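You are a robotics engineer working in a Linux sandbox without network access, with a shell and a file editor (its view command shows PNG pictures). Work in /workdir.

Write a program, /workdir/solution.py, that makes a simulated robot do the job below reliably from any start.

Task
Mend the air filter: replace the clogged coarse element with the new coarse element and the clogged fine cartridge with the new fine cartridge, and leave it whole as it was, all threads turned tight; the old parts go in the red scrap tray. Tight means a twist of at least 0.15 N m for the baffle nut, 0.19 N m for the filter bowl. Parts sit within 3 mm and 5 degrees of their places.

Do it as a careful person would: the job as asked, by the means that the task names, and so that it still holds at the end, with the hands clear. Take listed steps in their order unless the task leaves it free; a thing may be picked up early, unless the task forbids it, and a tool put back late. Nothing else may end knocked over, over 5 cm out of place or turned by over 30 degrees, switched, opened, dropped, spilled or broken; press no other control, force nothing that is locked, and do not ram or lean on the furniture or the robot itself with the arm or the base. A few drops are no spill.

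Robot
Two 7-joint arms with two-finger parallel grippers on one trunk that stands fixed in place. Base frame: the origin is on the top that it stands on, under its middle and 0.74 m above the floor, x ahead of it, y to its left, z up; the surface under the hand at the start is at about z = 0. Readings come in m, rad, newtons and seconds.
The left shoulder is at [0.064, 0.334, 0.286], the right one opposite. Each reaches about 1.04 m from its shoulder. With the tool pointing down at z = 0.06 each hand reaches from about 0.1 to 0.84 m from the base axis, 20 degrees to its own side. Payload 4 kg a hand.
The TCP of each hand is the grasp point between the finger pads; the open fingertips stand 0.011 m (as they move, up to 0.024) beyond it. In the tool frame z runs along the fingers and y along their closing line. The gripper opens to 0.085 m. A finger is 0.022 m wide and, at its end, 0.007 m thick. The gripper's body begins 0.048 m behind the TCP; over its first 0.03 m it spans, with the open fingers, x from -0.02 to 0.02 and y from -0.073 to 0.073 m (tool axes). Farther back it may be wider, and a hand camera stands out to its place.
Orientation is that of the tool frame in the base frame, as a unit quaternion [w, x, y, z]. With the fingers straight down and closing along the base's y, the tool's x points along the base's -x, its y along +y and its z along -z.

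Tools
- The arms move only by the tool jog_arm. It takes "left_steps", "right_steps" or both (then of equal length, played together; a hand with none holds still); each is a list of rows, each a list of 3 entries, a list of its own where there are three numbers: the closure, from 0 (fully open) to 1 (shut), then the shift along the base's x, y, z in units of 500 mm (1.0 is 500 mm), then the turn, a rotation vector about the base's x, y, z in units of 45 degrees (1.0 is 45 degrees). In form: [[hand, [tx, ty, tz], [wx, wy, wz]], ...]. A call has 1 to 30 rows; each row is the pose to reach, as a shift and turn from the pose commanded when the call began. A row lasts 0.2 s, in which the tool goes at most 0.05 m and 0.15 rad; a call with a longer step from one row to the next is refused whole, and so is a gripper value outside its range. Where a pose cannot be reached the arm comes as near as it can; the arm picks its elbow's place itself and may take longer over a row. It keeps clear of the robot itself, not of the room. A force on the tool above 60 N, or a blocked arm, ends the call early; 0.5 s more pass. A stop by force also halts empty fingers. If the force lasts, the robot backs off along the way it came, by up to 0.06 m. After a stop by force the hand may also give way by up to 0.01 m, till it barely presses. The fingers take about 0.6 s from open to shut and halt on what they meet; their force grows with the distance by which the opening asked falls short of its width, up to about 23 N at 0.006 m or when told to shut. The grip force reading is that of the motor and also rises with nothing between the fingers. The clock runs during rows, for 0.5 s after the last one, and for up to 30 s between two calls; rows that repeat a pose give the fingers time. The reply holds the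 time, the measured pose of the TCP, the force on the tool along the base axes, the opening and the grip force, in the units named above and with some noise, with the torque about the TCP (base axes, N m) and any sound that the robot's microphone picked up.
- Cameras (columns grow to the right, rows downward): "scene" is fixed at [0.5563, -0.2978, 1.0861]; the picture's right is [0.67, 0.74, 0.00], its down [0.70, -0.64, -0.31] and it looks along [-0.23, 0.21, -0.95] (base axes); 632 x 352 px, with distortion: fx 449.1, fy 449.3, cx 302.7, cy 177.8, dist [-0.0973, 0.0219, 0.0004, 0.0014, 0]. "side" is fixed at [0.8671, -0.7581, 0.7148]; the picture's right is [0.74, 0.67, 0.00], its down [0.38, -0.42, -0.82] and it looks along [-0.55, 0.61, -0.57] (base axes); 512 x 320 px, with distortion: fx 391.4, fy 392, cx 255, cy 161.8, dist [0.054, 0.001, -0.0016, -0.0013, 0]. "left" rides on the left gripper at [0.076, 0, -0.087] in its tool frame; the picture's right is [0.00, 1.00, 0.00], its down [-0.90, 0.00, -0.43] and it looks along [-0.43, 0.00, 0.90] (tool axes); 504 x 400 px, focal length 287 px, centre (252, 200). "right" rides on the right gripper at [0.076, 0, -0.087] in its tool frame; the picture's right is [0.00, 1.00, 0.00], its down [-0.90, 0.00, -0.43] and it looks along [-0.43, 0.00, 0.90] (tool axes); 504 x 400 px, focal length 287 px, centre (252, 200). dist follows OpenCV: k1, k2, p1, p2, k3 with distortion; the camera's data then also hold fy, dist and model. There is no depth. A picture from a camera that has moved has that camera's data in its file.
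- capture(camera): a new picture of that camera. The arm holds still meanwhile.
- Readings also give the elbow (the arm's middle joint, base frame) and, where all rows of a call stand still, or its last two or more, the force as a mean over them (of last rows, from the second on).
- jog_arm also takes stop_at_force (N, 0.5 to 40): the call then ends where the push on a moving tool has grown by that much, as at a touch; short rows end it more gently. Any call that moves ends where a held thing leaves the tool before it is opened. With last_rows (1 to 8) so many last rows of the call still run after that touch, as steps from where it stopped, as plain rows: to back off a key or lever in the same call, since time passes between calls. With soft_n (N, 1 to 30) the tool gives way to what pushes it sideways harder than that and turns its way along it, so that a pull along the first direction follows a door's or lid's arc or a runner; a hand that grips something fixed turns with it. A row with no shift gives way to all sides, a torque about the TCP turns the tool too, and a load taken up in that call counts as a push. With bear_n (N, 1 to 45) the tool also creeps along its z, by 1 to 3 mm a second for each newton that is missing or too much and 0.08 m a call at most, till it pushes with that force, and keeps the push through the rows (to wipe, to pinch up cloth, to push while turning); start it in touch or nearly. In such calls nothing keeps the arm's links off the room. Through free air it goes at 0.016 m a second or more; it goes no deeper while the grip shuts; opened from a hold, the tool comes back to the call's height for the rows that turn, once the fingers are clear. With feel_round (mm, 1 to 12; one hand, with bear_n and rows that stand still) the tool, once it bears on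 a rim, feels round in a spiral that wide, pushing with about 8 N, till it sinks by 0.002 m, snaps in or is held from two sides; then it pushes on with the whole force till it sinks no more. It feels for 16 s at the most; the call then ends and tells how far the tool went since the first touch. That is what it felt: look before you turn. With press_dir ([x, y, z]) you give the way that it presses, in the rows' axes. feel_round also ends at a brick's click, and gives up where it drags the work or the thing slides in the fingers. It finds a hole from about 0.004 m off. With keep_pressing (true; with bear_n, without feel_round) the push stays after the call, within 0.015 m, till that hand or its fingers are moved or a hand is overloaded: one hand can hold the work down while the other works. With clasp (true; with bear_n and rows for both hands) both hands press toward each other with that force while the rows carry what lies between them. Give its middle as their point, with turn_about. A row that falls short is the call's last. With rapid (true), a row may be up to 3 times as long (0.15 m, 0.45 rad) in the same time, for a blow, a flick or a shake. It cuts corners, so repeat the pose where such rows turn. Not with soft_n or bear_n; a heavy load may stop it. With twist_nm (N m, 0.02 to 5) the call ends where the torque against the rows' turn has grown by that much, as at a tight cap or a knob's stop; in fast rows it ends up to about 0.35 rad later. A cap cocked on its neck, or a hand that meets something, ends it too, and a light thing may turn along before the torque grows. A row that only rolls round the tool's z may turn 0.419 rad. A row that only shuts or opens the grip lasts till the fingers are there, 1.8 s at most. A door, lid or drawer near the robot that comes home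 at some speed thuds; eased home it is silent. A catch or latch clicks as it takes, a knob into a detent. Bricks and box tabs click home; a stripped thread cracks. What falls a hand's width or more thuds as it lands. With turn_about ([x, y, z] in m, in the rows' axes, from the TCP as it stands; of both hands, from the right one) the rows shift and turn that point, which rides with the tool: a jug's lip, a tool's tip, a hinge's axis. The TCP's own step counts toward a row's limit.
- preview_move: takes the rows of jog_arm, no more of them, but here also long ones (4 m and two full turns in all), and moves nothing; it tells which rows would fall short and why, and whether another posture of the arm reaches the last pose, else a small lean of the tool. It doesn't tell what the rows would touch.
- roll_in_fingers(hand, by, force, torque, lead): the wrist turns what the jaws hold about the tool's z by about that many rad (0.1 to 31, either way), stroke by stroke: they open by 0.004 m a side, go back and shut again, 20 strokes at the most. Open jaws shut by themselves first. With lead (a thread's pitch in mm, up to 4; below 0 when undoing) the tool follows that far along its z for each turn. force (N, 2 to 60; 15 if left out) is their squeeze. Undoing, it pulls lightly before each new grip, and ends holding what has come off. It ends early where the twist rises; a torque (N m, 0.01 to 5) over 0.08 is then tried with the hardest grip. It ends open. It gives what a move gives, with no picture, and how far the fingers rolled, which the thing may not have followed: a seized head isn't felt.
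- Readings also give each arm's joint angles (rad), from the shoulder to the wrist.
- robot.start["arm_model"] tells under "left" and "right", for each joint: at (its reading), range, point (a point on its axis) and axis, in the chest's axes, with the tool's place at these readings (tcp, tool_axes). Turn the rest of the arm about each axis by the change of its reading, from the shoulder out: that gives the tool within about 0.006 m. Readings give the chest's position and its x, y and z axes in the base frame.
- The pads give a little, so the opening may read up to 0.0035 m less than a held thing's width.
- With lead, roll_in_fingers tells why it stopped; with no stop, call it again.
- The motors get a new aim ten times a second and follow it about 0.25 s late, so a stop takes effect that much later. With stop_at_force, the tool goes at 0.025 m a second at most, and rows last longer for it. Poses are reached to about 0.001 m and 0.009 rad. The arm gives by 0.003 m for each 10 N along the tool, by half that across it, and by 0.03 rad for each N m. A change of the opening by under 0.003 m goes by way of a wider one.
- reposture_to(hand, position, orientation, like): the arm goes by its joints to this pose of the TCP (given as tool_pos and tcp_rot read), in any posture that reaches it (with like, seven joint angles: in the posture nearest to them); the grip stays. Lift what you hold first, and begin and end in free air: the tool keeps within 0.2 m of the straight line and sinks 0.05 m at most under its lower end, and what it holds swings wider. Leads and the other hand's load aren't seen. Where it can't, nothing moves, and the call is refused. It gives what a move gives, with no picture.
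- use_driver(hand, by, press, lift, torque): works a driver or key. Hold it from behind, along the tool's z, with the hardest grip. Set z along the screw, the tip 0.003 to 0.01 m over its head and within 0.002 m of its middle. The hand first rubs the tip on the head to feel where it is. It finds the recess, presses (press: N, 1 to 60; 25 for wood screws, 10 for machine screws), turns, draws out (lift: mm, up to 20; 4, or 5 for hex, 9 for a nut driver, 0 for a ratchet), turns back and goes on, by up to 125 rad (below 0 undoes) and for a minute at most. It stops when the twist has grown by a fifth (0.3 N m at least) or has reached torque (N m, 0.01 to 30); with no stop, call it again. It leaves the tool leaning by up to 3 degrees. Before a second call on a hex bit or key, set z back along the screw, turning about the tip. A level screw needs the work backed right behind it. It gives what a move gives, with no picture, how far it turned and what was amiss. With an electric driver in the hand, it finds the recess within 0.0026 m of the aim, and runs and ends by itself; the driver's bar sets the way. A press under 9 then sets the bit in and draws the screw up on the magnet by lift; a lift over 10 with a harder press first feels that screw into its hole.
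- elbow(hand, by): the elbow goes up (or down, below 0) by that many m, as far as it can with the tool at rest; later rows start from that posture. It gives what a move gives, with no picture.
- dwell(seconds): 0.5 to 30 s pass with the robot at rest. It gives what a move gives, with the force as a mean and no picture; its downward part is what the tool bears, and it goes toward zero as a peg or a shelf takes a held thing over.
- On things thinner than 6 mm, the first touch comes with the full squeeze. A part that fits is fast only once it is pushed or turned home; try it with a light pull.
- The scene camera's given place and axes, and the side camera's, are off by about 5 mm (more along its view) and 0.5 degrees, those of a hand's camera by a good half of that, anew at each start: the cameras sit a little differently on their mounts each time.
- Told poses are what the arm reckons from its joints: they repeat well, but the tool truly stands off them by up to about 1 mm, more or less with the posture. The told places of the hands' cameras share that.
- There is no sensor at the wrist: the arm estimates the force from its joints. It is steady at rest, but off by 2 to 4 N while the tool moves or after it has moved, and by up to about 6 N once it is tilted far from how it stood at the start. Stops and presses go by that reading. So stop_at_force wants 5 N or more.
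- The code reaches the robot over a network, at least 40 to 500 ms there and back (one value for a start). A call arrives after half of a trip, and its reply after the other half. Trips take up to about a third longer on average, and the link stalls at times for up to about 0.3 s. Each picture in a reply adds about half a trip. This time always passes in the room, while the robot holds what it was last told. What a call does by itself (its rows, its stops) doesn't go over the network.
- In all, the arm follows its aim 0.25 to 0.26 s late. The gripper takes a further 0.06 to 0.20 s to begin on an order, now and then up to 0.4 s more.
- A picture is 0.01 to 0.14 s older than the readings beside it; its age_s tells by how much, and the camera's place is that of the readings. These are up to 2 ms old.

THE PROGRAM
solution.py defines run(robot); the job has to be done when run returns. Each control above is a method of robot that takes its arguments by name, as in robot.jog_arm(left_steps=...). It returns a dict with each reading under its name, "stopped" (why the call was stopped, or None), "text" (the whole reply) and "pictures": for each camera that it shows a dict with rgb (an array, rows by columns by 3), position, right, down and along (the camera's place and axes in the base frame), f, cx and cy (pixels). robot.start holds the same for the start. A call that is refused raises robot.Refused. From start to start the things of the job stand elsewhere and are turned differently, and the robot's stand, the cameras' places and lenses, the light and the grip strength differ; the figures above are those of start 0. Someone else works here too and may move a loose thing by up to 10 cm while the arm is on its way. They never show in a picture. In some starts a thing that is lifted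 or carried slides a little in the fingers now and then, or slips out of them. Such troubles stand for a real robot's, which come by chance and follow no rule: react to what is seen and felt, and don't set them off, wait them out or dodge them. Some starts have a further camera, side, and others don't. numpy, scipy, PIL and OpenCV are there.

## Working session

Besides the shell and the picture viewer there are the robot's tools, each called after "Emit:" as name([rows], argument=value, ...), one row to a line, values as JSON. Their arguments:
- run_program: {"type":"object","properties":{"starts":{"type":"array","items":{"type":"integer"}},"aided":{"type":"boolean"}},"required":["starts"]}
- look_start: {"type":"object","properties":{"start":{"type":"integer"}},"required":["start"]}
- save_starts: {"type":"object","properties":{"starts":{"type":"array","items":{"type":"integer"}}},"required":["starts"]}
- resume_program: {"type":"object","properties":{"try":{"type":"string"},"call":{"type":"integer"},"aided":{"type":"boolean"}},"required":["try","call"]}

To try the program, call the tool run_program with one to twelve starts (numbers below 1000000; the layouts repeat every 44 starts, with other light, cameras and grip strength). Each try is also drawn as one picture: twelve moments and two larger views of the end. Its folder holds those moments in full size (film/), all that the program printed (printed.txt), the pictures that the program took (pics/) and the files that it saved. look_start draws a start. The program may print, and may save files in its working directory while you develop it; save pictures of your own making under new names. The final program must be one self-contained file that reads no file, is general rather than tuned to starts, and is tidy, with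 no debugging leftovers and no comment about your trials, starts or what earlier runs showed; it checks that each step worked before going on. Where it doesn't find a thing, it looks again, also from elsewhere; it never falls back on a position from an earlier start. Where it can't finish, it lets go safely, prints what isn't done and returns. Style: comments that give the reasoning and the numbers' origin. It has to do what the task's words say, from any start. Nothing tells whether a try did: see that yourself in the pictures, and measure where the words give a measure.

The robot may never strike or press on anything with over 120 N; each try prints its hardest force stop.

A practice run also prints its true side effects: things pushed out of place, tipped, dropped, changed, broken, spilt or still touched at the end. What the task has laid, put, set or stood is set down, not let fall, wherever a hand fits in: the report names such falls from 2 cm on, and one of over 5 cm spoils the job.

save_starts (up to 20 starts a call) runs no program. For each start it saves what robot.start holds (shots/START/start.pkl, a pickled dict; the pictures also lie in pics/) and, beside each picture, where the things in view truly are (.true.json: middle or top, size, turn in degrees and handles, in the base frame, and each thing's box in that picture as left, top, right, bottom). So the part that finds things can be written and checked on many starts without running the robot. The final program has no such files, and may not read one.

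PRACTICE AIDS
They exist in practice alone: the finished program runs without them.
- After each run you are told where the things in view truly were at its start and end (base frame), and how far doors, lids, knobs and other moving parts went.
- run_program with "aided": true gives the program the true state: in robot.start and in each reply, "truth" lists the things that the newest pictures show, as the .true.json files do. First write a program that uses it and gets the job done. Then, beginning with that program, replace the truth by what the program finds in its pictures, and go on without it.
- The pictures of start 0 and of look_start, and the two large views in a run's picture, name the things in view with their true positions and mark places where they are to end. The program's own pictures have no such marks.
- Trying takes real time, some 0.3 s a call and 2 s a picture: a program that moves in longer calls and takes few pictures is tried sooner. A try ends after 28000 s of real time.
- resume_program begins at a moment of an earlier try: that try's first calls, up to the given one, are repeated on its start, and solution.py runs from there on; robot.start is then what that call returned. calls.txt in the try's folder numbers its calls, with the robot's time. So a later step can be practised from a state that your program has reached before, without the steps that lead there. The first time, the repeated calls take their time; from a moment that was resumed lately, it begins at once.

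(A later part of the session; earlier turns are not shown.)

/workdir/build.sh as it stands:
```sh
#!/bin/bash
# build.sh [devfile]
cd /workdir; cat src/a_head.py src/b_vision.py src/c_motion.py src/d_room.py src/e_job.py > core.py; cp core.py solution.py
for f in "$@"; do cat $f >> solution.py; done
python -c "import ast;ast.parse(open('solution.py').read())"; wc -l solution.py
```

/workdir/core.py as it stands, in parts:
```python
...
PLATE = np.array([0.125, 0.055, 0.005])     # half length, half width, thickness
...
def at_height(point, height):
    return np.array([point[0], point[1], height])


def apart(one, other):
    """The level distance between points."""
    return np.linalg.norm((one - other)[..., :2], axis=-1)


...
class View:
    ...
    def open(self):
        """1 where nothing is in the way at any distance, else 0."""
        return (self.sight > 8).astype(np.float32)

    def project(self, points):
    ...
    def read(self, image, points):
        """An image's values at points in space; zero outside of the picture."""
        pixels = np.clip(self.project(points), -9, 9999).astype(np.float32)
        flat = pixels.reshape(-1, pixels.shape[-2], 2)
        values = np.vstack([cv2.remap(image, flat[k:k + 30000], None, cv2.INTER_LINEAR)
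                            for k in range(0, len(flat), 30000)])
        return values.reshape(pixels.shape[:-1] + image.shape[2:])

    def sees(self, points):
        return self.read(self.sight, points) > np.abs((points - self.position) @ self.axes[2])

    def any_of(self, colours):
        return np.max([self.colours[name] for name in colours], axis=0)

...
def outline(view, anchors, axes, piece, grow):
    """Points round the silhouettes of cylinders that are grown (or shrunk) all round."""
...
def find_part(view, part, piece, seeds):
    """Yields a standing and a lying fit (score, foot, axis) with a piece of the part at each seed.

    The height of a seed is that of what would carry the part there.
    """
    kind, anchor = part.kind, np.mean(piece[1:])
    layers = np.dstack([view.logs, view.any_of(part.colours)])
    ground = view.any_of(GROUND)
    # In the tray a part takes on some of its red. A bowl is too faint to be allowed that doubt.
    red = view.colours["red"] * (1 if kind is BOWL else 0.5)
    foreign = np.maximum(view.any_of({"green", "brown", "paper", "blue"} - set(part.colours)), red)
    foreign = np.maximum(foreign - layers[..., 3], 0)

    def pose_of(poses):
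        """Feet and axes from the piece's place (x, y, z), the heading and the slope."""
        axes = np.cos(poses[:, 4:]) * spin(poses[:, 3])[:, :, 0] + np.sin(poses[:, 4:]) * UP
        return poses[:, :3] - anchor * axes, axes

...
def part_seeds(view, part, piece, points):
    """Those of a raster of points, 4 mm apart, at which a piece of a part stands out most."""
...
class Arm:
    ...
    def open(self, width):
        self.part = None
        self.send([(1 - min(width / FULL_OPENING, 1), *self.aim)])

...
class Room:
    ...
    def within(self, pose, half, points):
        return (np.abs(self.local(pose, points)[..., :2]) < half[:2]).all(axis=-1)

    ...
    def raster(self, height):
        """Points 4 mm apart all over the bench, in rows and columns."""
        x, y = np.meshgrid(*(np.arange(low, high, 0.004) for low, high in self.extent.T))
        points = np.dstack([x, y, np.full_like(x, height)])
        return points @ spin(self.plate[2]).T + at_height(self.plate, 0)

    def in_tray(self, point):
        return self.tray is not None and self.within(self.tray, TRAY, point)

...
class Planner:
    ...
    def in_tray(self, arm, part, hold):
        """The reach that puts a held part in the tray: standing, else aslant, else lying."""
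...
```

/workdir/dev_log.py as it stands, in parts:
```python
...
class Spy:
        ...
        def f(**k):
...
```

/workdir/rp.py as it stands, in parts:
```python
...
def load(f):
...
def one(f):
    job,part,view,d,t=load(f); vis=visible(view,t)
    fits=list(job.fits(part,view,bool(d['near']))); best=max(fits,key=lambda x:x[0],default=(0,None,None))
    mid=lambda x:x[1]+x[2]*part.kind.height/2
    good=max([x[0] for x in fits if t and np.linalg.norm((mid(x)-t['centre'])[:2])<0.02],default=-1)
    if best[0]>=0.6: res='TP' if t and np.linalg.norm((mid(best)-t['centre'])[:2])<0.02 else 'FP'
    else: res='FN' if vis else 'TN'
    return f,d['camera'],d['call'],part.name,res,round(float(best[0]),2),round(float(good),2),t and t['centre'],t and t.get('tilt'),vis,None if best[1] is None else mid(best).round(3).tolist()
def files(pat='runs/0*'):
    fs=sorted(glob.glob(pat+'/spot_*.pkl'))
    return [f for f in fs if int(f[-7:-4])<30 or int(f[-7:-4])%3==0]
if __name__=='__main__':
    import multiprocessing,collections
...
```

```bash
cd /workdir && cat > rp3.py <<'EOF'
from rp import *
import multiprocessing
if __name__=='__main__':
    fs=sorted(glob.glob(sys.argv[1]+'/spot_*.pkl'))
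    with multiprocessing.Pool(2) as P: res=P.map(one,fs)
    for r in res:
        if r[4] not in ('TN',): print(r[0][5:-4].replace('_start',' ').replace('/spot_',' '),r[1],r[2],r[3].split()[-1],r[4],r[5],r[6],None if not r[7] else np.round(r[7],3).tolist(),r[8],r[10])
EOF
./build.sh >/dev/null; time python rp3.py 'runs/050_*' > /tmp/w05.txt; cat /tmp/w05.txt
```

```text
050 2200 001 right 75 element TP 0.75 0.75 [0.607, -0.085, 0.021] 0 [0.609, -0.084, 0.021]
050 2200 002 right 77 element TP 1.06 1.06 [0.607, -0.085, 0.021] 0 [0.609, -0.083, 0.021]
050 2200 003 right 79 element TP 0.84 0.84 [0.607, -0.085, 0.021] 0 [0.608, -0.082, 0.021]
050 2200 004 right 187 cartridge FP 0.62 0.42 [0.676, -0.088, 0.032] 0 [0.478, -0.081, 0.032]
050 2200 005 right 189 cartridge FP 0.69 -1.0 [0.676, -0.088, 0.032] 0 [0.486, -0.061, 0.032]
050 2200 006 right 191 cartridge FP 0.68 -1.0 [0.676, -0.088, 0.032] 0 [0.491, -0.055, 0.032]
050 2200 007 right 198 cartridge FP 0.83 -1.0 [0.676, -0.088, 0.032] 0 [0.489, -0.068, 0.019]
050 2200 008 right 208 cartridge FP 0.62 -1.0 [0.676, -0.088, 0.032] 0 [0.497, -0.113, 0.019]
050 2200 009 right 210 cartridge FP 0.81 -1.0 [0.676, -0.088, 0.032] 0 [0.49, -0.122, 0.019]
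050 2200 010 right 218 cartridge FP 0.79 -1.0 [0.676, -0.088, 0.032] 0 [0.478, -0.141, 0.019]
050 2200 011 right 220 cartridge FP 0.76 -1.0 [0.676, -0.088, 0.032] 0 [0.474, -0.139, 0.019]
050 2200 012 right 221 cartridge FP 0.62 -1.0 [0.676, -0.088, 0.032] 0 [0.471, -0.081, 0.019]
050 2200 013 scene 222 cartridge TP 0.67 0.67 [0.676, -0.088, 0.032] 0 [0.673, -0.082, 0.032]
050 2200 014 right 224 cartridge TP 0.77 0.77 [0.676, -0.088, 0.032] 0 [0.68, -0.088, 0.032]
050 2200 015 right 228 cartridge TP 0.63 0.63 [0.676, -0.088, 0.032] 0 [0.672, -0.088, 0.032]
050 2201 001 left 76 element TP 0.82 0.82 [0.207, -0.298, 0.021] 0 [0.206, -0.296, 0.021]
050 2201 002 left 78 element TP 1.03 1.03 [0.207, -0.298, 0.021] 0 [0.206, -0.297, 0.021]
050 2201 003 left 81 element TP 0.98 0.98 [0.207, -0.298, 0.021] 0 [0.208, -0.297, 0.021]
050 2201 004 left 88 element TP 0.77 0.77 [0.216, -0.388, 0.021] 0 [0.216, -0.387, 0.021]
050 2201 005 left 90 element TP 0.89 0.89 [0.216, -0.388, 0.021] 0 [0.217, -0.387, 0.021]
050 2201 006 left 229 cartridge TP 0.74 0.74 [0.204, -0.367, 0.032] 0 [0.205, -0.365, 0.032]
050 2201 007 left 231 cartridge TP 0.78 0.78 [0.204, -0.367, 0.032] 0 [0.204, -0.366, 0.032]
050 2201 008 left 233 cartridge TP 1.0 1.0 [0.204, -0.367, 0.032] 0 [0.205, -0.366, 0.032]
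050 2202 001 right 75 element TP 0.83 0.83 [0.194, -0.21, 0.021] 180 [0.191, -0.209, 0.021]
050 2202 002 right 77 element TP 1.1 1.1 [0.194, -0.21, 0.021] 180 [0.192, -0.21, 0.021]
050 2202 003 left 93 element TP 0.96 0.96 [0.194, -0.21, 0.021] 180 [0.192, -0.207, 0.021]
050 2202 004 right 214 cartridge TP 0.7 0.7 [0.199, -0.177, 0.032] 0 [0.197, -0.182, 0.032]
050 2202 005 right 216 cartridge TP 0.94 0.94 [0.199, -0.177, 0.032] 0 [0.198, -0.178, 0.032]
050 2202 006 left 231 cartridge TP 0.93 0.93 [0.199, -0.177, 0.032] 0 [0.195, -0.176, 0.032]
050 2208 001 right 76 element TP 0.86 0.86 [0.14, -0.187, 0.017] 90 [0.143, -0.189, 0.017]
050 2208 002 right 78 element TP 1.1 1.1 [0.14, -0.187, 0.017] 90 [0.142, -0.188, 0.017]
050 2208 003 left 89 element TP 0.94 0.94 [0.14, -0.187, 0.017] 90 [0.141, -0.185, 0.017]
050 2208 004 right 202 cartridge TP 0.78 0.78 [0.184, -0.141, 0.032] 0 [0.184, -0.144, 0.032]
050 2208 005 right 204 cartridge TP 1.02 1.02 [0.184, -0.141, 0.032] 0 [0.186, -0.143, 0.032]
050 2208 006 left 216 cartridge TP 0.87 0.87 [0.184, -0.141, 0.032] 0 [0.186, -0.139, 0.032]
050 2208 007 right 237 cartridge TP 0.62 0.62 [0.184, -0.141, 0.032] 0 [0.184, -0.148, 0.032]
050 2208 008 scene 238 cartridge TP 0.78 0.78 [0.184, -0.141, 0.032] 0 [0.183, -0.144, 0.032]
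050 2208 009 right 240 cartridge FP 0.89 0.63 [0.184, -0.141, 0.032] 0 [0.18, -0.033, 0.019]
050 2208 010 left 251 cartridge FP 0.62 0.21 [0.184, -0.141, 0.032] 0 [0.18, -0.028, 0.019]
050 2208 011 left 259 cartridge TP 0.74 0.74 [0.184, -0.141, 0.032] 0 [0.186, -0.14, 0.032]
050 2208 012 left 261 cartridge FP 0.75 -1.0 [0.184, -0.141, 0.032] 0 [0.178, -0.032, 0.019]
050 2216 001 left 110 element TP 0.82 0.82 [0.167, 0.051, 0.021] 0 [0.167, 0.051, 0.021]
050 2216 002 left 113 element TP 0.97 0.97 [0.167, 0.051, 0.021] 0 [0.167, 0.05, 0.021]
050 2216 003 right 125 element TP 1.05 1.05 [0.167, 0.051, 0.021] 0 [0.168, 0.054, 0.021]
050 2216 004 left 254 cartridge TP 0.76 0.76 [0.146, 0.102, 0.032] 0 [0.145, 0.1, 0.032]
050 2216 005 left 257 cartridge TP 1.02 1.02 [0.146, 0.102, 0.032] 0 [0.146, 0.101, 0.032]
050 2216 006 right 269 cartridge TP 0.63 0.63 [0.146, 0.102, 0.032] 0 [0.143, 0.106, 0.032]
050 2232 001 left 75 element TP 0.77 0.77 [0.188, -0.436, 0.017] 90 [0.188, -0.435, 0.017]
050 2232 002 left 77 element TP 1.04 1.04 [0.188, -0.436, 0.017] 90 [0.189, -0.438, 0.017]
050 2232 003 left 86 element TP 1.06 1.06 [0.188, -0.436, 0.017] 90 [0.187, -0.436, 0.017]
050 2232 004 left 189 cartridge FN 0.49 0.39 [0.23, -0.389, 0.018] 90 [0.17, -0.29, 0.032]
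050 2232 005 scene 190 cartridge FP 0.61 -1.0 [0.23, -0.389, 0.018] 90 [0.154, -0.27, 0.032]
050 2232 006 left 192 cartridge FP 0.74 0.5 [0.23, -0.389, 0.018] 90 [0.175, -0.283, 0.032]
050 2232 007 left 195 cartridge FN 0.46 0.37 [0.23, -0.389, 0.018] 90 [0.228, -0.274, 0.019]
050 2232 008 left 199 cartridge FP 0.71 0.04 [0.23, -0.389, 0.018] 90 [0.17, -0.284, 0.032]
050 2232 009 left 209 cartridge FN 0.43 0.38 [0.23, -0.389, 0.018] 90 [0.229, -0.275, 0.019]
050 2232 010 left 212 cartridge FP 0.75 -0.04 [0.23, -0.389, 0.018] 90 [0.176, -0.286, 0.019]
050 2232 012 scene 214 cartridge FP 0.69 -1.0 [0.23, -0.389, 0.018] 90 [0.169, -0.056, 0.019]
050 2232 013 left 219 cartridge FP 0.84 -1.0 [0.23, -0.389, 0.018] 90 [0.174, -0.061, 0.019]
050 2232 014 right 234 cartridge FN 0.45 -1.0 [0.23, -0.389, 0.018] 90 [0.177, -0.049, 0.019]
050 2232 016 right 237 cartridge FP 0.66 -1.0 [0.23, -0.389, 0.018] 90 [0.22, -0.073, 0.019]
050 2232 018 right 237 cartridge FP 0.66 -1.0 [0.23, -0.389, 0.018] 90 [0.22, -0.073, 0.019]
050 2232 019 scene 240 cartridge FP 0.77 0.73 [0.23, -0.389, 0.018] 90 [0.172, -0.28, 0.019]
050 2232 020 right 243 cartridge FP 0.6 0.45 [0.23, -0.389, 0.018] 90 [0.231, -0.282, 0.032]
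050 2232 022 right 250 cartridge FN 0.58 0.4 [0.23, -0.389, 0.018] 90 [0.225, -0.27, 0.032]
050 2232 023 right 251 cartridge FN 0.39 0.28 [0.23, -0.389, 0.018] 90 [0.23, -0.273, 0.032]
050 2232 024 scene 252 cartridge FP 0.75 0.57 [0.23, -0.389, 0.018] 90 [0.172, -0.279, 0.019]
050 2232 025 left 262 cartridge FP 0.69 -1.0 [0.23, -0.389, 0.018] 90 [0.517, 0.215, 0.014]
050 2232 026 left 263 cartridge FP 0.62 -1.0 [0.23, -0.389, 0.018] 90 [0.452, 0.422, 0.014]
050 2232 028 left 263 cartridge FP 0.62 -1.0 [0.23, -0.389, 0.018] 90 [0.452, 0.422, 0.014]
050 2232 029 scene 266 cartridge FP 0.79 0.71 [0.23, -0.389, 0.018] 90 [0.228, -0.278, 0.019]
050 2232 030 right 273 cartridge TP 0.72 0.72 [0.23, -0.389, 0.018] 90 [0.227, -0.388, 0.018]
050 2232 031 right 276 cartridge TP 0.75 0.75 [0.23, -0.389, 0.018] 90 [0.23, -0.372, 0.032]
050 2232 032 right 278 cartridge FP 0.61 0.56 [0.23, -0.389, 0.018] 90 [0.179, -0.299, 0.019]
050 2232 033 scene 279 cartridge TP 0.79 0.79 [0.23, -0.389, 0.018] 90 [0.228, -0.384, 0.032]
050 2232 035 right 282 cartridge TP 0.92 0.92 [0.23, -0.389, 0.018] 90 [0.229, -0.395, 0.032]
050 2232 036 right 284 cartridge TP 0.65 0.65 [0.23, -0.389, 0.018] 90 [0.231, -0.39, 0.018]
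050 2232 037 right 282 cartridge TP 0.92 0.92 [0.23, -0.389, 0.018] 90 [0.229, -0.395, 0.032]
050 2232 038 right 286 cartridge FP 0.68 0.47 [0.23, -0.389, 0.018] 90 [0.234, -0.282, 0.019]
050 2232 039 scene 287 cartridge FP 0.78 0.77 [0.23, -0.389, 0.018] 90 [0.172, -0.279, 0.019]
050 2232 041 right 290 cartridge FP 0.65 -1.0 [0.23, -0.389, 0.018] 90 [0.255, -0.077, 0.019]
050 2232 042 right 294 cartridge FP 0.76 -1.0 [0.23, -0.389, 0.018] 90 [0.237, -0.073, 0.014]
050 2232 044 right 299 cartridge FP 0.6 -1.0 [0.23, -0.389, 0.018] 90 [0.247, -0.067, 0.032]
real	0m15.586s
user	0m27.473s
sys	0m1.494s
```

```bash
cd /workdir && sed -i 's/red = view.colours\["red"\] \* (1 if kind is BOWL else 0.5)/red = view.colours["red"] * (1 if kind is BOWL else 1.0)/' core.py && python rp3.py 'runs/050_*' | grep cartridge > /tmp/w1.txt; cat /tmp/w1.txt | cut -c1-120; ./build.sh
```

```text
050 2200 004 right 187 cartridge FP 0.62 -0.0 [0.676, -0.088, 0.032] 0 [0.478, -0.081, 0.032]
050 2200 005 right 189 cartridge FP 0.69 -1.0 [0.676, -0.088, 0.032] 0 [0.486, -0.061, 0.032]
050 2200 006 right 191 cartridge FP 0.68 -1.0 [0.676, -0.088, 0.032] 0 [0.491, -0.055, 0.032]
050 2200 007 right 198 cartridge FP 0.83 -1.0 [0.676, -0.088, 0.032] 0 [0.489, -0.068, 0.019]
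050 2200 008 right 208 cartridge FP 0.62 -1.0 [0.676, -0.088, 0.032] 0 [0.497, -0.113, 0.019]
050 2200 009 right 210 cartridge FP 0.81 -1.0 [0.676, -0.088, 0.032] 0 [0.49, -0.122, 0.019]
050 2200 010 right 218 cartridge FP 0.79 -1.0 [0.676, -0.088, 0.032] 0 [0.478, -0.141, 0.019]
050 2200 011 right 220 cartridge FP 0.76 -1.0 [0.676, -0.088, 0.032] 0 [0.474, -0.139, 0.019]
050 2200 012 right 221 cartridge FP 0.62 -1.0 [0.676, -0.088, 0.032] 0 [0.471, -0.081, 0.019]
050 2200 013 scene 222 cartridge FP 0.61 0.36 [0.676, -0.088, 0.032] 0 [-0.02, 0.217, 0.014]
050 2200 014 right 224 cartridge FN 0.4 0.4 [0.676, -0.088, 0.032] 0 [0.68, -0.088, 0.032]
050 2200 015 right 228 cartridge FN 0.18 0.18 [0.676, -0.088, 0.032] 0 [0.672, -0.088, 0.032]
050 2201 006 left 229 cartridge FN 0.34 0.25 [0.204, -0.367, 0.032] 0 [0.225, -0.193, 0.019]
050 2201 007 left 231 cartridge FN 0.33 0.33 [0.204, -0.367, 0.032] 0 [0.204, -0.366, 0.032]
050 2201 008 left 233 cartridge TP 0.6 0.6 [0.204, -0.367, 0.032] 0 [0.205, -0.366, 0.032]
050 2202 004 right 214 cartridge FN 0.56 0.56 [0.199, -0.177, 0.032] 0 [0.197, -0.182, 0.032]
050 2202 005 right 216 cartridge TP 0.89 0.89 [0.199, -0.177, 0.032] 0 [0.198, -0.178, 0.032]
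050 2202 006 left 231 cartridge TP 0.76 0.76 [0.199, -0.177, 0.032] 0 [0.195, -0.177, 0.018]
050 2208 004 right 202 cartridge FP 0.63 0.34 [0.184, -0.141, 0.032] 0 [0.117, -0.024, 0.019]
050 2208 005 right 204 cartridge TP 0.92 0.92 [0.184, -0.141, 0.032] 0 [0.186, -0.143, 0.032]
050 2208 006 left 216 cartridge FN 0.5 0.47 [0.184, -0.141, 0.032] 0 [0.139, -0.038, 0.019]
050 2208 007 right 237 cartridge FN 0.47 0.32 [0.184, -0.141, 0.032] 0 [0.197, -0.025, 0.032]
050 2208 008 scene 238 cartridge FP 0.76 0.38 [0.184, -0.141, 0.032] 0 [0.169, -0.035, 0.019]
050 2208 009 right 240 cartridge FP 0.89 0.63 [0.184, -0.141, 0.032] 0 [0.18, -0.033, 0.019]
050 2208 010 left 251 cartridge FP 0.62 0.21 [0.184, -0.141, 0.032] 0 [0.18, -0.028, 0.019]
050 2208 011 left 259 cartridge TP 0.74 0.74 [0.184, -0.141, 0.032] 0 [0.186, -0.14, 0.032]
050 2208 012 left 261 cartridge FP 0.75 -1.0 [0.184, -0.141, 0.032] 0 [0.178, -0.032, 0.019]
050 2216 004 left 254 cartridge FN 0.49 0.49 [0.146, 0.102, 0.032] 0 [0.143, 0.096, 0.018]
050 2216 005 left 257 cartridge TP 0.71 0.71 [0.146, 0.102, 0.032] 0 [0.146, 0.101, 0.032]
050 2216 006 right 269 cartridge FN 0.2 0.2 [0.146, 0.102, 0.032] 0 [0.143, 0.106, 0.032]
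050 2232 004 left 189 cartridge FN 0.49 0.2 [0.23, -0.389, 0.018] 90 [0.17, -0.29, 0.032]
050 2232 005 scene 190 cartridge FP 0.61 -1.0 [0.23, -0.389, 0.018] 90 [0.154, -0.27, 0.032]
050 2232 006 left 192 cartridge FP 0.74 0.43 [0.23, -0.389, 0.018] 90 [0.175, -0.283, 0.032]
050 2232 007 left 195 cartridge FN 0.46 -0.01 [0.23, -0.389, 0.018] 90 [0.228, -0.274, 0.019]
050 2232 008 left 199 cartridge FP 0.71 0.04 [0.23, -0.389, 0.018] 90 [0.17, -0.284, 0.032]
050 2232 009 left 209 cartridge FN 0.43 -0.01 [0.23, -0.389, 0.018] 90 [0.229, -0.275, 0.019]
050 2232 010 left 212 cartridge FP 0.75 -0.04 [0.23, -0.389, 0.018] 90 [0.176, -0.286, 0.019]
050 2232 012 scene 214 cartridge FP 0.69 -1.0 [0.23, -0.389, 0.018] 90 [0.169, -0.056, 0.019]
050 2232 013 left 219 cartridge FP 0.84 -1.0 [0.23, -0.389, 0.018] 90 [0.174, -0.061, 0.019]
050 2232 014 right 234 cartridge FN 0.45 -1.0 [0.23, -0.389, 0.018] 90 [0.177, -0.049, 0.019]
050 2232 016 right 237 cartridge FP 0.66 -1.0 [0.23, -0.389, 0.018] 90 [0.22, -0.073, 0.019]
050 2232 018 right 237 cartridge FP 0.66 -1.0 [0.23, -0.389, 0.018] 90 [0.22, -0.073, 0.019]
050 2232 019 scene 240 cartridge FP 0.77 0.47 [0.23, -0.389, 0.018] 90 [0.172, -0.28, 0.019]
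050 2232 020 right 243 cartridge FP 0.6 0.45 [0.23, -0.389, 0.018] 90 [0.231, -0.282, 0.032]
050 2232 022 right 250 cartridge FN 0.58 -0.01 [0.23, -0.389, 0.018] 90 [0.225, -0.27, 0.032]
050 2232 023 right 251 cartridge FN 0.39 -0.01 [0.23, -0.389, 0.018] 90 [0.23, -0.273, 0.032]
050 2232 024 scene 252 cartridge FP 0.75 0.57 [0.23, -0.389, 0.018] 90 [0.172, -0.279, 0.019]
050 2232 025 left 262 cartridge FP 0.69 -1.0 [0.23, -0.389, 0.018] 90 [0.517, 0.215, 0.014]
050 2232 026 left 263 cartridge FP 0.62 -1.0 [0.23, -0.389, 0.018] 90 [0.452, 0.422, 0.014]
050 2232 028 left 263 cartridge FP 0.62 -1.0 [0.23, -0.389, 0.018] 90 [0.452, 0.422, 0.014]
050 2232 029 scene 266 cartridge FP 0.79 0.47 [0.23, -0.389, 0.018] 90 [0.228, -0.278, 0.019]
050 2232 030 right 273 cartridge FP 0.62 0.45 [0.23, -0.389, 0.018] 90 [0.186, -0.295, 0.019]
050 2232 031 right 276 cartridge TP 0.65 0.65 [0.23, -0.389, 0.018] 90 [0.23, -0.372, 0.032]
050 2232 032 right 278 cartridge FN 0.58 0.29 [0.23, -0.389, 0.018] 90 [0.179, -0.299, 0.019]
050 2232 033 scene 279 cartridge FP 0.77 0.56 [0.23, -0.389, 0.018] 90 [0.172, -0.279, 0.019]
050 2232 035 right 282 cartridge TP 0.87 0.87 [0.23, -0.389, 0.018] 90 [0.229, -0.395, 0.032]
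050 2232 036 right 284 cartridge FN 0.55 0.18 [0.23, -0.389, 0.018] 90 [0.191, -0.29, 0.032]
050 2232 037 right 282 cartridge TP 0.87 0.87 [0.23, -0.389, 0.018] 90 [0.229, -0.395, 0.032]
050 2232 038 right 286 cartridge FP 0.68 -0.0 [0.23, -0.389, 0.018] 90 [0.234, -0.282, 0.019]
050 2232 039 scene 287 cartridge FP 0.78 0.56 [0.23, -0.389, 0.018] 90 [0.172, -0.279, 0.019]
050 2232 041 right 290 cartridge FP 0.65 -1.0 [0.23, -0.389, 0.018] 90 [0.255, -0.077, 0.019]
050 2232 042 right 294 cartridge FP 0.76 -1.0 [0.23, -0.389, 0.018] 90 [0.237, -0.073, 0.014]
050 2232 044 right 299 cartridge FP 0.6 -1.0 [0.23, -0.389, 0.018] 90 [0.247, -0.067, 0.032]
2305 solution.py
```

```bash
cd /workdir && cat > rv3.py <<'EOF'
from rp import *
from PIL import Image
def draw(f):
    job,part,view,d,t=load(f)
    fits=sorted(job.fits(part,view,bool(d['near'])),key=lambda x:-x[0])[:2]
    im=cv2.resize(d['picture']['rgb'],None,fx=2,fy=2,interpolation=cv2.INTER_CUBIC)
    for (s,foot,axis),c in zip(fits,((255,0,255),(0,255,255))):
        for p in view.project(outline(view,foot[None],axis[None],part.kind.shape[0],0.002)[0]): cv2.circle(im,tuple(int(x) for x in 2*p+0.5),1,c,-1)
    im=cv2.resize(im,(756,600)) if im.shape[1]==1008 else cv2.copyMakeBorder(cv2.resize(im,(756,421)),0,179,0,0,cv2.BORDER_CONSTANT)
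    cv2.putText(im,f[-22:]+' '+' '.join('%.2f'%x[0] for x in fits),(5,20),0,0.6,(255,255,0),2)
    return im
ims=[draw(f) for f in sys.argv[1:]]
while len(ims)%2: ims.append(0*ims[0])
Image.fromarray(np.vstack([np.hstack(ims[k:k+2]) for k in range(0,len(ims),2)])).save('v/m.png')
EOF
python rv3.py runs/050_start2200/spot_004.pkl runs/050_start2200/spot_007.pkl runs/050_start2208/spot_009.pkl runs/050_start2232/spot_004.pkl
```

```text
(no output)
```

View /workdir/v/m.png

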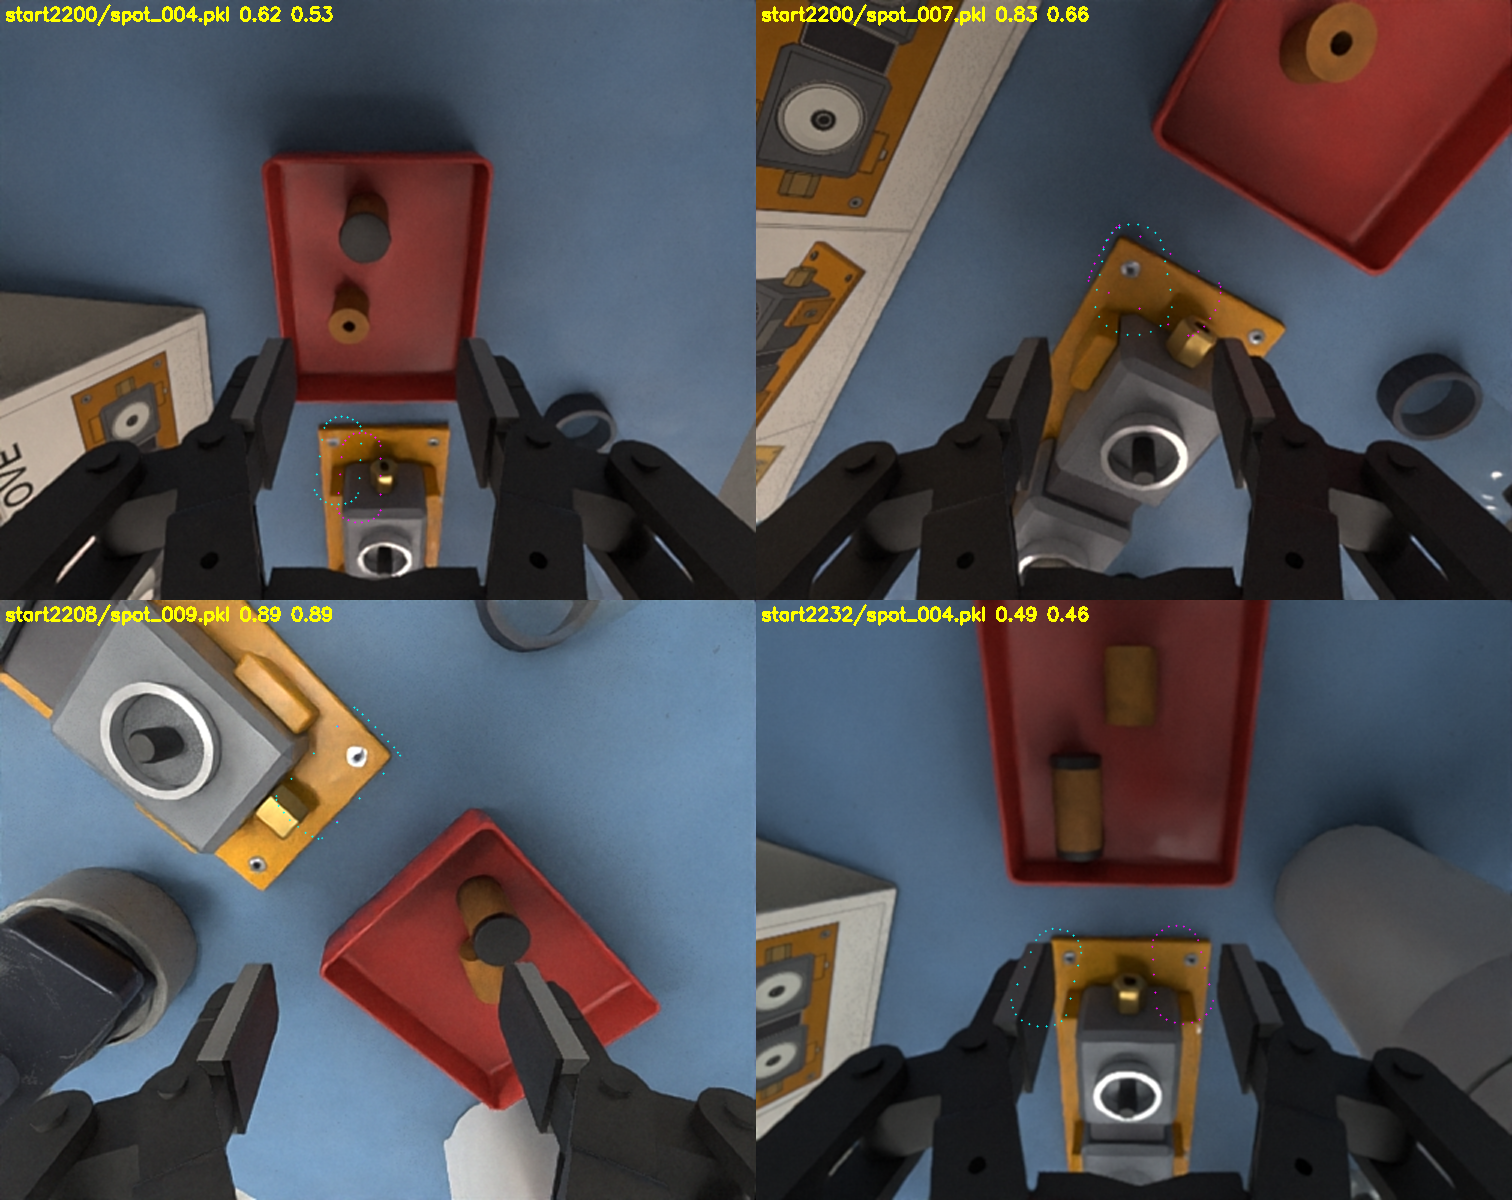

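```bash
cd /workdir && cat > rv4.py <<'EOF'
from rp import *
from PIL import Image
def draw(f):
    job,part,view,d,t=load(f)
    c=view.colours
    m=(255*np.dstack([c['red'],c['brown'],c['dark']])).astype(np.uint8)
    m2=(255*np.dstack([c['orange'],c['orange']*0,c['bench']*0.5])*(0.4+0.6*view.open[...,None])+60*(1-view.open[...,None])).astype(np.uint8)
    ims=[d['picture']['rgb'],m,m2]
    return np.hstack([cv2.resize(i,(504,400)) for i in ims])
Image.fromarray(np.vstack([draw(f) for f in sys.argv[1:]])).save('v/m.png')
EOF
python rv4.py runs/050_start2200/spot_004.pkl runs/050_start2208/spot_009.pkl runs/050_start2232/spot_004.pkl; grep -l SETBACK runs/04[4-9]*/log.txt | wc -l; grep -h SETBACK runs/04[4-9]*/log.txt | cut -c1-60 | sed 's/[-0-9.\[\]]\+//g' | sort | uniq -c; ls -d runs/04[4-9]* | wc -l; sed -n 1,140p src/a_head.py
```

```text
20
      1 SETBACK no hand can get at the new element
      1 SETBACK something is under the clogged cartridge
      1 SETBACK stopped (left hand): the held thing left the tool; t
      1 SETBACK the baffle nut does not get tight
      1 SETBACK the baffle nut does not go onto its place
      2 SETBACK the baffle nut is stuck
      3 SETBACK the baffle nut slipped out of the fingers
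      1 SETBACK the coarse filter's bowl does not get tight
      2 SETBACK the coarse filter's bowl does not go onto its place
      1 SETBACK the coarse filter's bowl slipped out of the fingers
      1 SETBACK the fine filter's bowl does not go onto its place
      2 SETBACK the fingers shut to 0.000 m, not on the baffle nut
      1 SETBACK the fingers shut to 0.000 m, not on the new cartridg
      2 SETBACK the fingers shut to 0.000 m, not on the new element
      1 SETBACK the left arm has no free way to [ 0.19 -0.38  0.1 ]
      3 SETBACK the new cartridge slipped out of the fingers
      1 SETBACK the new element does not go onto its place
      3 SETBACK the new element slipped out of the fingers
      1 SETBACK the right hand fell short of [ 0.422 -0.1    0.11
     13 SETBACK there is no place for the coarse filter's bowl
62
"""Service a two-stage air filter with a two-armed robot.

The fixed cameras give a rough map of the bench, a hand camera refines each place just before the
hand goes there, and touch gives the last millimetre. All lengths are in metres, all angles in
radians. The sizes of parts, furniture and robot were measured in pictures and by touch.
"""
import itertools
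from contextlib import suppress
from dataclasses import dataclass, field, replace

import cv2
import numpy as np
from scipy.sparse.csgraph import dijkstra
from scipy.spatial.transform import Rotation

UP = np.array([0.0, 0.0, 1.0])
TURN = 2 * np.pi
FULL_OPENING = 0.085
MOST_SLIDE = 0.014  # a load that touches down this much early may just have slid in the fingers
PINCH = 0.017       # a part that is hard to get at is held this far past the TCP, by the pads' ends
HOVER = 0.135       # with the TCP this high the fingers clear any loose part, wherever it has gone

PLATE = np.array([0.125, 0.055, 0.005])     # half length, half width, thickness
STATION_OFFSET = 0.052                      # from the plate's middle to either filter
HOUSING_TOP = 0.062
TRAY = np.array([0.085, 0.065, 0.035])      # half length, half width, height
TRAY_FLOOR = 0.004
BIN = np.array([0.075, 0.118, 0.125])       # the yellow parts bin, likewise
CAMERA = np.array([0.076, 0, -0.087])       # a hand camera's place in the tool frame
LEAFLET = np.array([0.21, 0.153, 0.265])    # half width, how far its face leans back, height


@dataclass(frozen=True)
class Kind:
    """What a kind of part is like. All are round, so a foot point and an axis give their pose."""
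    radius: float
    height: float
    width: float            # the opening that the fingers read when they hold it
    grip: float             # the TCP's height above its foot when it is held
    seat: float             # its foot's height when it is fitted
    shape: tuple            # the cylinders that a camera sees: (radius, from, to)
    reversible: bool        # whether its ends are alike
    pitch: float = 0.0      # of its thread, if it has one
    travel: float = 0.0     # from where the thread takes to where it is home
    twists: tuple = ()      # tightening torques in N m: the one aimed at, then ones that will do


# The fingertips reach 0.023 m past the TCP. The grips keep them above the bench for the flat nut,
# above the neck for the inserts and above the collar for a bowl. Of the clear bowls only the collar
# and the drain plug show. The twists are twice what the job asks, then a fifth more than it asks.
BOWL = Kind(0.0255, 0.094, 0.0485, 0.054, HOUSING_TOP, ((0.0255, 0, 0.018), (0.007, 0.079, 0.087)),
            False, 0.002, 0.004, (0.38, 0.3, 0.23))
PLUG_GRIP, PLUG_WIDTH = 0.0895, 0.0148      # pads this far from a bowl's foot just clear its dome
NUT = Kind(0.0155, 0.013, 0.0307, 0.0265, 0.096, ((0.0155, 0, 0.013),),
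           True, 0.001, 0.006, (0.3, 0.24, 0.18))
ELEMENT = Kind(0.013, 0.034, 0.0257, 0.04, HOUSING_TOP, ((0.013, 0, 0.034),), True)
CARTRIDGE = Kind(0.014, 0.055, 0.028, 0.044, HOUSING_TOP, ((0.014, 0, 0.055),), False)


@dataclass(eq=False)
class Part:
    name: str
    kind: Kind
    colours: tuple              # the one that tells it apart, then any other that it has
    station: "Station"
    place: str                  # "filter", "bench", "hand", "tray" or "lost"
    foot: np.ndarray = None     # for a lost part, where it was last known to be
    axis: np.ndarray = field(default_factory=UP.copy)
    rise: float = 0.0           # how far up its thread the turns so far should have brought it
    fallen: bool = False        # whether it has slipped from the fingers and not been held since
    crowded: bool = False       # whether its neighbours have to make room for the hand
    sure: bool = True           # whether it is known which of its ends is the foot
    misses: list = field(default_factory=list)      # places where it seemed to be, and was not

    @property
    def middle(self):
        return self.foot + self.axis * self.kind.height / 2

    @property
    def anchors(self):
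        """The middles of the pieces of it that show."""
        return self.foot + np.outer(np.mean(np.array(self.kind.shape)[:, 1:], axis=1), self.axis)

    @property
    def upright(self):
        return self.axis[2] > 0.9

    @property
    def lying(self):
        return abs(self.axis[2]) < 0.5

    def span(self, pos, rot):
        """The opening at which the fingers hold it: end to end, by a bowl's plug, or across."""
        if abs(self.axis @ rot[:, 1]) > 0.7:
            return self.kind.height
        along = (pos + PINCH * rot[:, 2] - self.foot) @ self.axis
        return PLUG_WIDTH if self.lying and along > PLUG_GRIP - 0.01 else self.kind.width

    def hold(self, pos, rot):
        """Its foot and axis in the tool frame, once the pads have centred it and lined it up."""
        middle, axis = (self.middle - pos) @ rot * (1, 0, 1), self.axis @ rot
        axis = unit(axis * ((0, 1, 0) if abs(axis[1]) > 0.7 else (1, 0, 1)))
        return middle - axis * self.kind.height / 2, axis

    def lose(self):
        """Notes that it is not where, or not as, it seemed to be."""
        self.misses.append(self.middle)
        self.place = "lost"

    def turn_over(self):
        self.foot, self.axis = self.foot + self.axis * self.kind.height, -self.axis


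@dataclass(eq=False)
class Station:
    """One of the two filters on the plate."""
    side: int                   # the end of the plate that it is on
    pin: tuple                  # radius and top of the stud or spigot in its middle
    centre: np.ndarray = None
    felt: bool = False          # whether the centre was found by touch, not only seen
    arm: "Arm" = None


class Setback(Exception):
    """A step did not work; the caller may try again in another way."""


# ------------------------------------------------------------------------------------ geometry

def rotation(vector):
    return Rotation.from_rotvec(vector).as_matrix()


def rotation_vector(matrix):
    return Rotation.from_matrix(matrix).as_rotvec()


def spin(angle):
    """Rotation (or a stack of rotations) about the vertical."""
    return rotation(np.multiply.outer(angle, UP))
```

View /workdir/v/m.png

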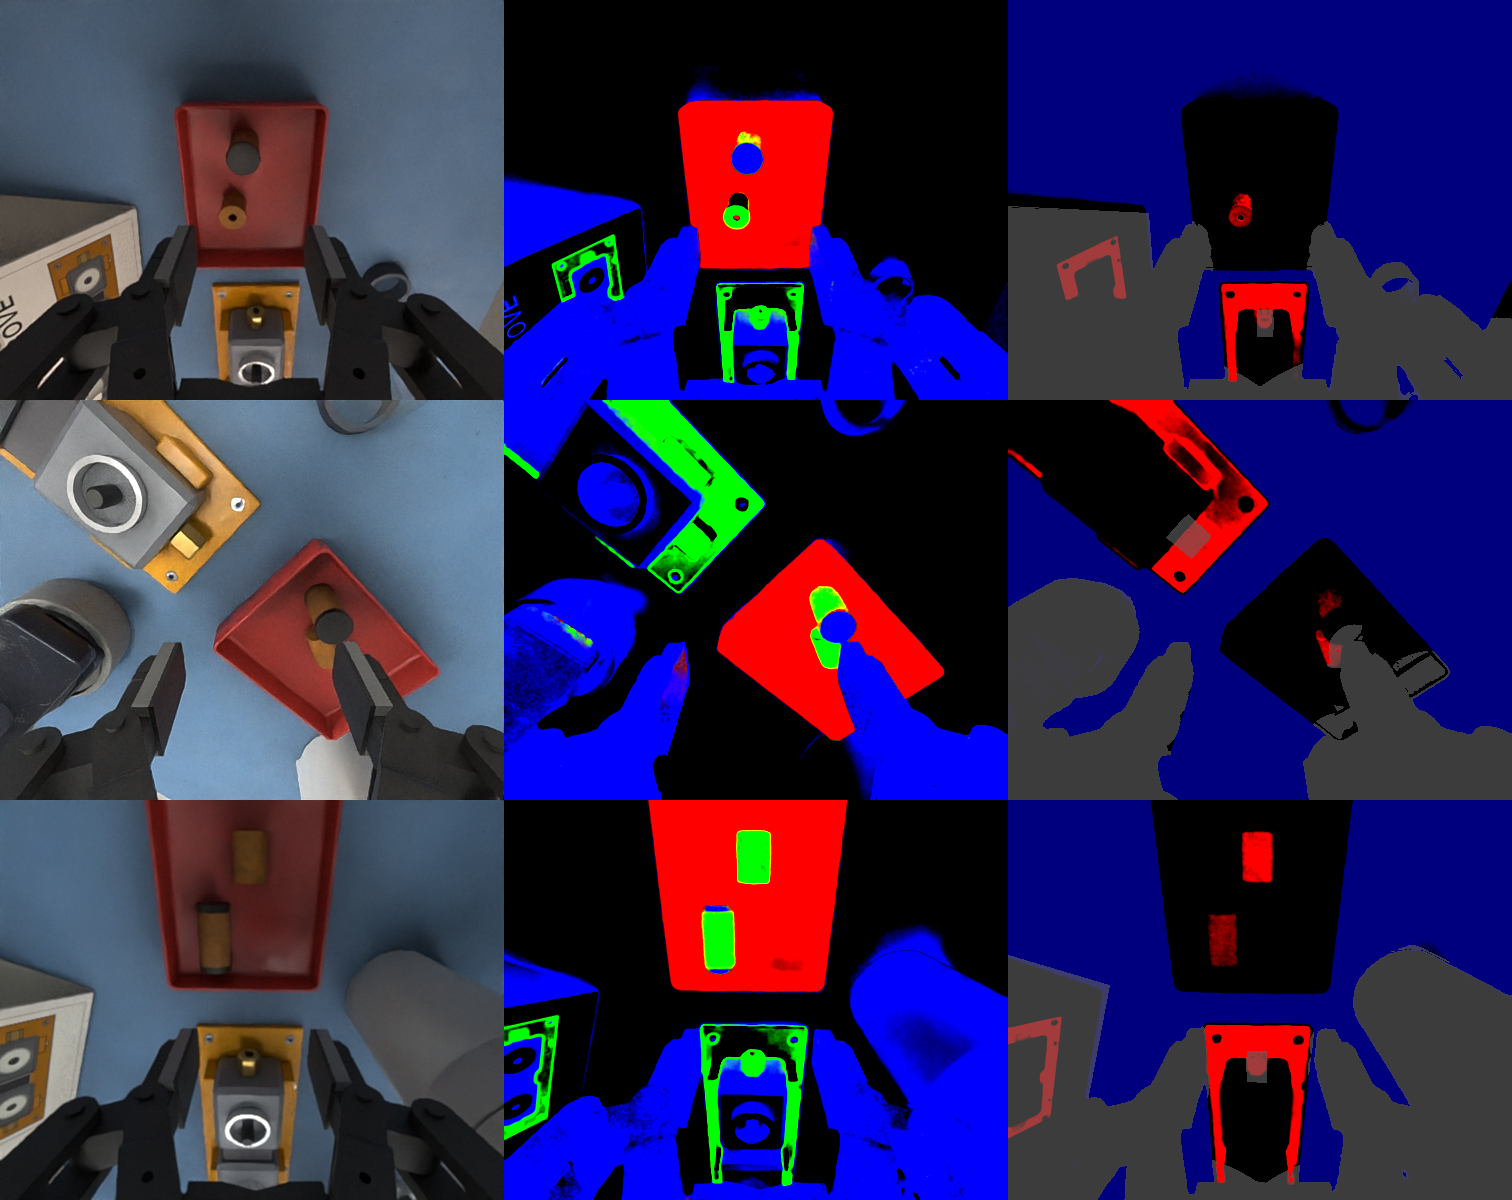

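```bash
cd /workdir && cat > t_dbg.py <<'EOF'
from rp import *
for f in sys.argv[1:]:
    job,part,view,d,t=load(f); room=job.room; kind=part.kind
    print(f,t['centre'],t.get('tilt'),'near',d['near'],'foot',part.foot.round(3),'tray',room.tray.round(3),[ (p.name,p.place,p.foot.round(3)) for p in room.parts if p.place=='tray'])
    c=np.array(t['centre'])
    seeds=part_seeds(view,part,kind.shape[0],room.raster(0.0)); print(' seeds',[(k,(1000*(s-c)[:2]).round()) for k,s in enumerate(seeds) if apart(s,c)<0.04],len(seeds))
    for s,foot,axis in find_part(view,part,kind.shape[0],[at_height(c,0.004)]):
        inner,outer=(outline(view,foot[None],axis[None],kind.shape[0],g) for g in (-0.0012,0.0012))
        own=view.any_of(part.colours)
        print('  ',round(s,2),(1000*(foot+axis*kind.height/2-c)).round(),axis.round(2),'in',view.read(own,inner).mean().round(2),'out',view.read(own,outer).mean().round(2),'sees',view.sees(inner).mean().round(2),'edge',np.tanh(np.linalg.norm(view.read(view.logs,inner)-view.read(view.logs,outer),axis=-1)/0.35).mean().round(2))
    print('  fits',[(round(s,2),(1000*(foot+axis*kind.height/2-c)).round().tolist()) for s,foot,axis in job.fits(part,view,bool(d['near'])) if apart(foot+axis*kind.height/2,c)<0.04])
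EOF
python t_dbg.py runs/050_start2200/spot_004.pkl runs/050_start2232/spot_00[4789].pkl runs/050_start2232/spot_02[23].pkl runs/050_start2208/spot_010.pkl
```

```text
runs/050_start2200/spot_004.pkl [0.676, -0.088, 0.032] 0 near 0.0 foot [ 0.673 -0.096  0.059] tray [ 0.635 -0.095 -0.009] [('clogged element', 'tray', array([ 0.615, -0.076,  0.004]))]
 seeds [(7, array([11.,  2.]))] 8
   0.42 [ 5.  0. -1.] [0. 0. 1.] in 0.34 out 0.0 sees 1.0 edge 0.95
   0.4 [ 10.   1. -14.] [-1.  0.  0.] in 0.43 out 0.04 sees 1.0 edge 0.81
  fits [(np.float64(0.42), [5.0, -0.0, -1.0]), (np.float64(0.38), [10.0, 1.0, -14.0])]
runs/050_start2232/spot_004.pkl [0.23, -0.389, 0.018] 90 near 0.0 foot [ 0.197 -0.37   0.074] tray [ 0.205 -0.431  1.586] [('clogged element', 'tray', array([ 0.201, -0.433,  0.017]))]
 seeds [(0, array([2., 8.]))] 8
   0.39 [ -0. -11.  14.] [0. 0. 1.] in 0.66 out 0.35 sees 1.0 edge 0.51
   0.42 [-0. -1.  0.] [ 0.01 -1.    0.  ] in 0.4 out 0.0 sees 1.0 edge 0.91
  fits [(np.float64(0.39), [-0.0, -11.0, 14.0]), (np.float64(0.39), [-0.0, -1.0, 0.0])]
runs/050_start2232/spot_007.pkl [0.23, -0.389, 0.018] 90 near True foot [ 0.175 -0.283  0.005] tray [ 0.205 -0.431  1.586] [('clogged element', 'tray', array([ 0.201, -0.433,  0.017]))]
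 seeds [(0, array([ 2., -0.]))] 5
   0.29 [ 0. -2. 14.] [0. 0. 1.] in 0.44 out 0.2 sees 1.0 edge 0.59
   0.41 [14.  1.  0.] [ 1.   -0.02  0.  ] in 0.42 out 0.08 sees 0.96 edge 0.79
  fits [(np.float64(0.28), [-0.0, -3.0, 14.0]), (np.float64(0.37), [14.0, 0.0, 0.0])]
runs/050_start2232/spot_008.pkl [0.23, -0.389, 0.018] 90 near True foot [ 0.175 -0.283  0.005] tray [ 0.205 -0.431  1.586] [('clogged element', 'tray', array([ 0.201, -0.433,  0.017]))]
 seeds [(8, array([ 2., 20.]))] 9
   0.05 [ 1. 12. 14.] [0. 0. 1.] in 0.26 out 0.01 sees 0.27 edge 0.29
   0.0 [ 6. -3.  0.] [-0.2   0.98  0.  ] in 0.27 out 0.03 sees 0.38 edge 0.36
  fits [(np.float64(0.04), [1.0, 12.0, 14.0]), (np.float64(-0.04), [-8.0, -1.0, 0.0])]
runs/050_start2232/spot_009.pkl [0.23, -0.389, 0.018] 90 near True foot [ 0.17  -0.284  0.005] tray [ 0.205 -0.431  1.586] [('clogged element', 'tray', array([ 0.201, -0.433,  0.017]))]
 seeds [(0, array([ 2., -0.]))] 4
   0.28 [ 1. -1. 14.] [0. 0. 1.] in 0.46 out 0.14 sees 1.0 edge 0.48
   0.41 [15.  4.  0.] [ 1.   -0.04  0.  ] in 0.38 out 0.04 sees 0.96 edge 0.8
  fits [(np.float64(0.27), [1.0, -1.0, 14.0]), (np.float64(0.38), [15.0, 4.0, 0.0])]
runs/050_start2232/spot_022.pkl [0.23, -0.389, 0.018] 90 near True foot [ 0.231 -0.282  0.005] tray [ 0.205 -0.431  1.586] [('clogged element', 'tray', array([ 0.201, -0.433,  0.017]))]
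 seeds [(0, array([-6., -4.]))] 5
   0.3 [-10.   7.  14.] [0. 0. 1.] in 0.48 out 0.2 sees 1.0 edge 0.58
   0.43 [-2.  7.  0.] [-0.05 -1.    0.  ] in 0.49 out 0.13 sees 1.0 edge 0.9
  fits [(np.float64(0.28), [-11.0, 6.0, 14.0]), (np.float64(0.4), [-2.0, 6.0, 0.0])]
runs/050_start2232/spot_023.pkl [0.23, -0.389, 0.018] 90 near 0.0 foot [ 0.231 -0.282  0.005] tray [ 0.205 -0.431  1.586] [('clogged element', 'tray', array([ 0.201, -0.433,  0.017]))]
 seeds [(0, array([-6., -4.]))] 5
   0.0 [18.  7. 14.] [0. 0. 1.] in 0.41 out 0.14 sees 0.62 edge 0.46
   0.29 [-2.  2.  0.] [ 0.01 -1.    0.  ] in 0.33 out 0.02 sees 1.0 edge 0.92
  fits [(np.float64(0.28), [-7.0, 7.0, 14.0]), (np.float64(0.25), [-2.0, 2.0, 0.0])]
runs/050_start2208/spot_010.pkl [0.184, -0.141, 0.032] 0 near True foot [ 0.153 -0.033  0.019] tray [ 0.151 -0.184  1.563] [('clogged element', 'tray', array([ 0.148, -0.197,  0.017]))]
 seeds [(6, array([ 3., 12.]))] 7
   0.38 [ 2.  0. -1.] [0. 0. 1.] in 0.39 out 0.01 sees 0.5 edge 0.37
   0.0 [-10. -10. -14.] [0.7  0.71 0.  ] in 0.27 out 0.01 sees 0.46 edge 0.36
  fits [(np.float64(0.21), [3.0, -2.0, -1.0]), (np.float64(-0.01), [14.0, 32.0, -14.0])]
```

```bash
cd /workdir && cat > rp4.py <<'EOF'
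from rp import *
import multiprocessing,collections
def name(f): return pickle.load(open(f,'rb'))['part']
def where(f):
    job,part,view,d,t=load(f); room=job.room
    def w(p):
        if p is None: return '-'
        p=np.array(p)
        return 'tray' if room.in_tray(p) else 'top' if p[2]>0.06 and room.within(room.plate,PLATE,p) else 'plate' if room.within(room.plate,PLATE+0.014,p) else 'bench'
    r=one(f); return r+(w(r[7]),w(r[10]))
if __name__=='__main__':
    if not os.path.exists('/tmp/names.pkl'): pickle.dump({f:name(f) for f in files()},open('/tmp/names.pkl','wb'))
    N=pickle.load(open('/tmp/names.pkl','rb')); fs=[f for f in N if sys.argv[2] in N[f]]
    with multiprocessing.Pool(2) as P: res=P.map(where,fs)
    pickle.dump(res,open(sys.argv[1],'wb')); c=collections.defaultdict(collections.Counter)
    for r in res: c[(r[3],'hand' if r[1] in('left','right') else 'fixed')][r[4]+(':'+r[11] if r[4] in('TP','FN') else ':'+r[12] if r[4]=='FP' else '')]+=1
    for k in sorted(c): print(k,dict(sorted(c[k].items())))
EOF
time python rp4.py /tmp/c0.pkl clogged; python -c "
import pickle,collections;print(collections.Counter(pickle.load(open('/tmp/names.pkl','rb')).values()))"
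```

```text
('clogged cartridge', 'fixed') {'FP:plate': 6, 'TP:tray': 3}
('clogged cartridge', 'hand') {'FN:tray': 6, 'FP:bench': 3, 'FP:plate': 20, 'TN': 5, 'TP:bench': 12, 'TP:tray': 18}
('clogged element', 'fixed') {'TP:bench': 1}
('clogged element', 'hand') {'TP:bench': 4, 'TP:tray': 26}
Counter({"coarse filter's bowl": 712, "fine filter's bowl": 566, 'clogged cartridge': 73, 'new cartridge': 59, 'clogged element': 31, 'baffle nut': 10, 'new element': 9})
real	0m19.563s
user	0m30.949s
sys	0m2.318s
```

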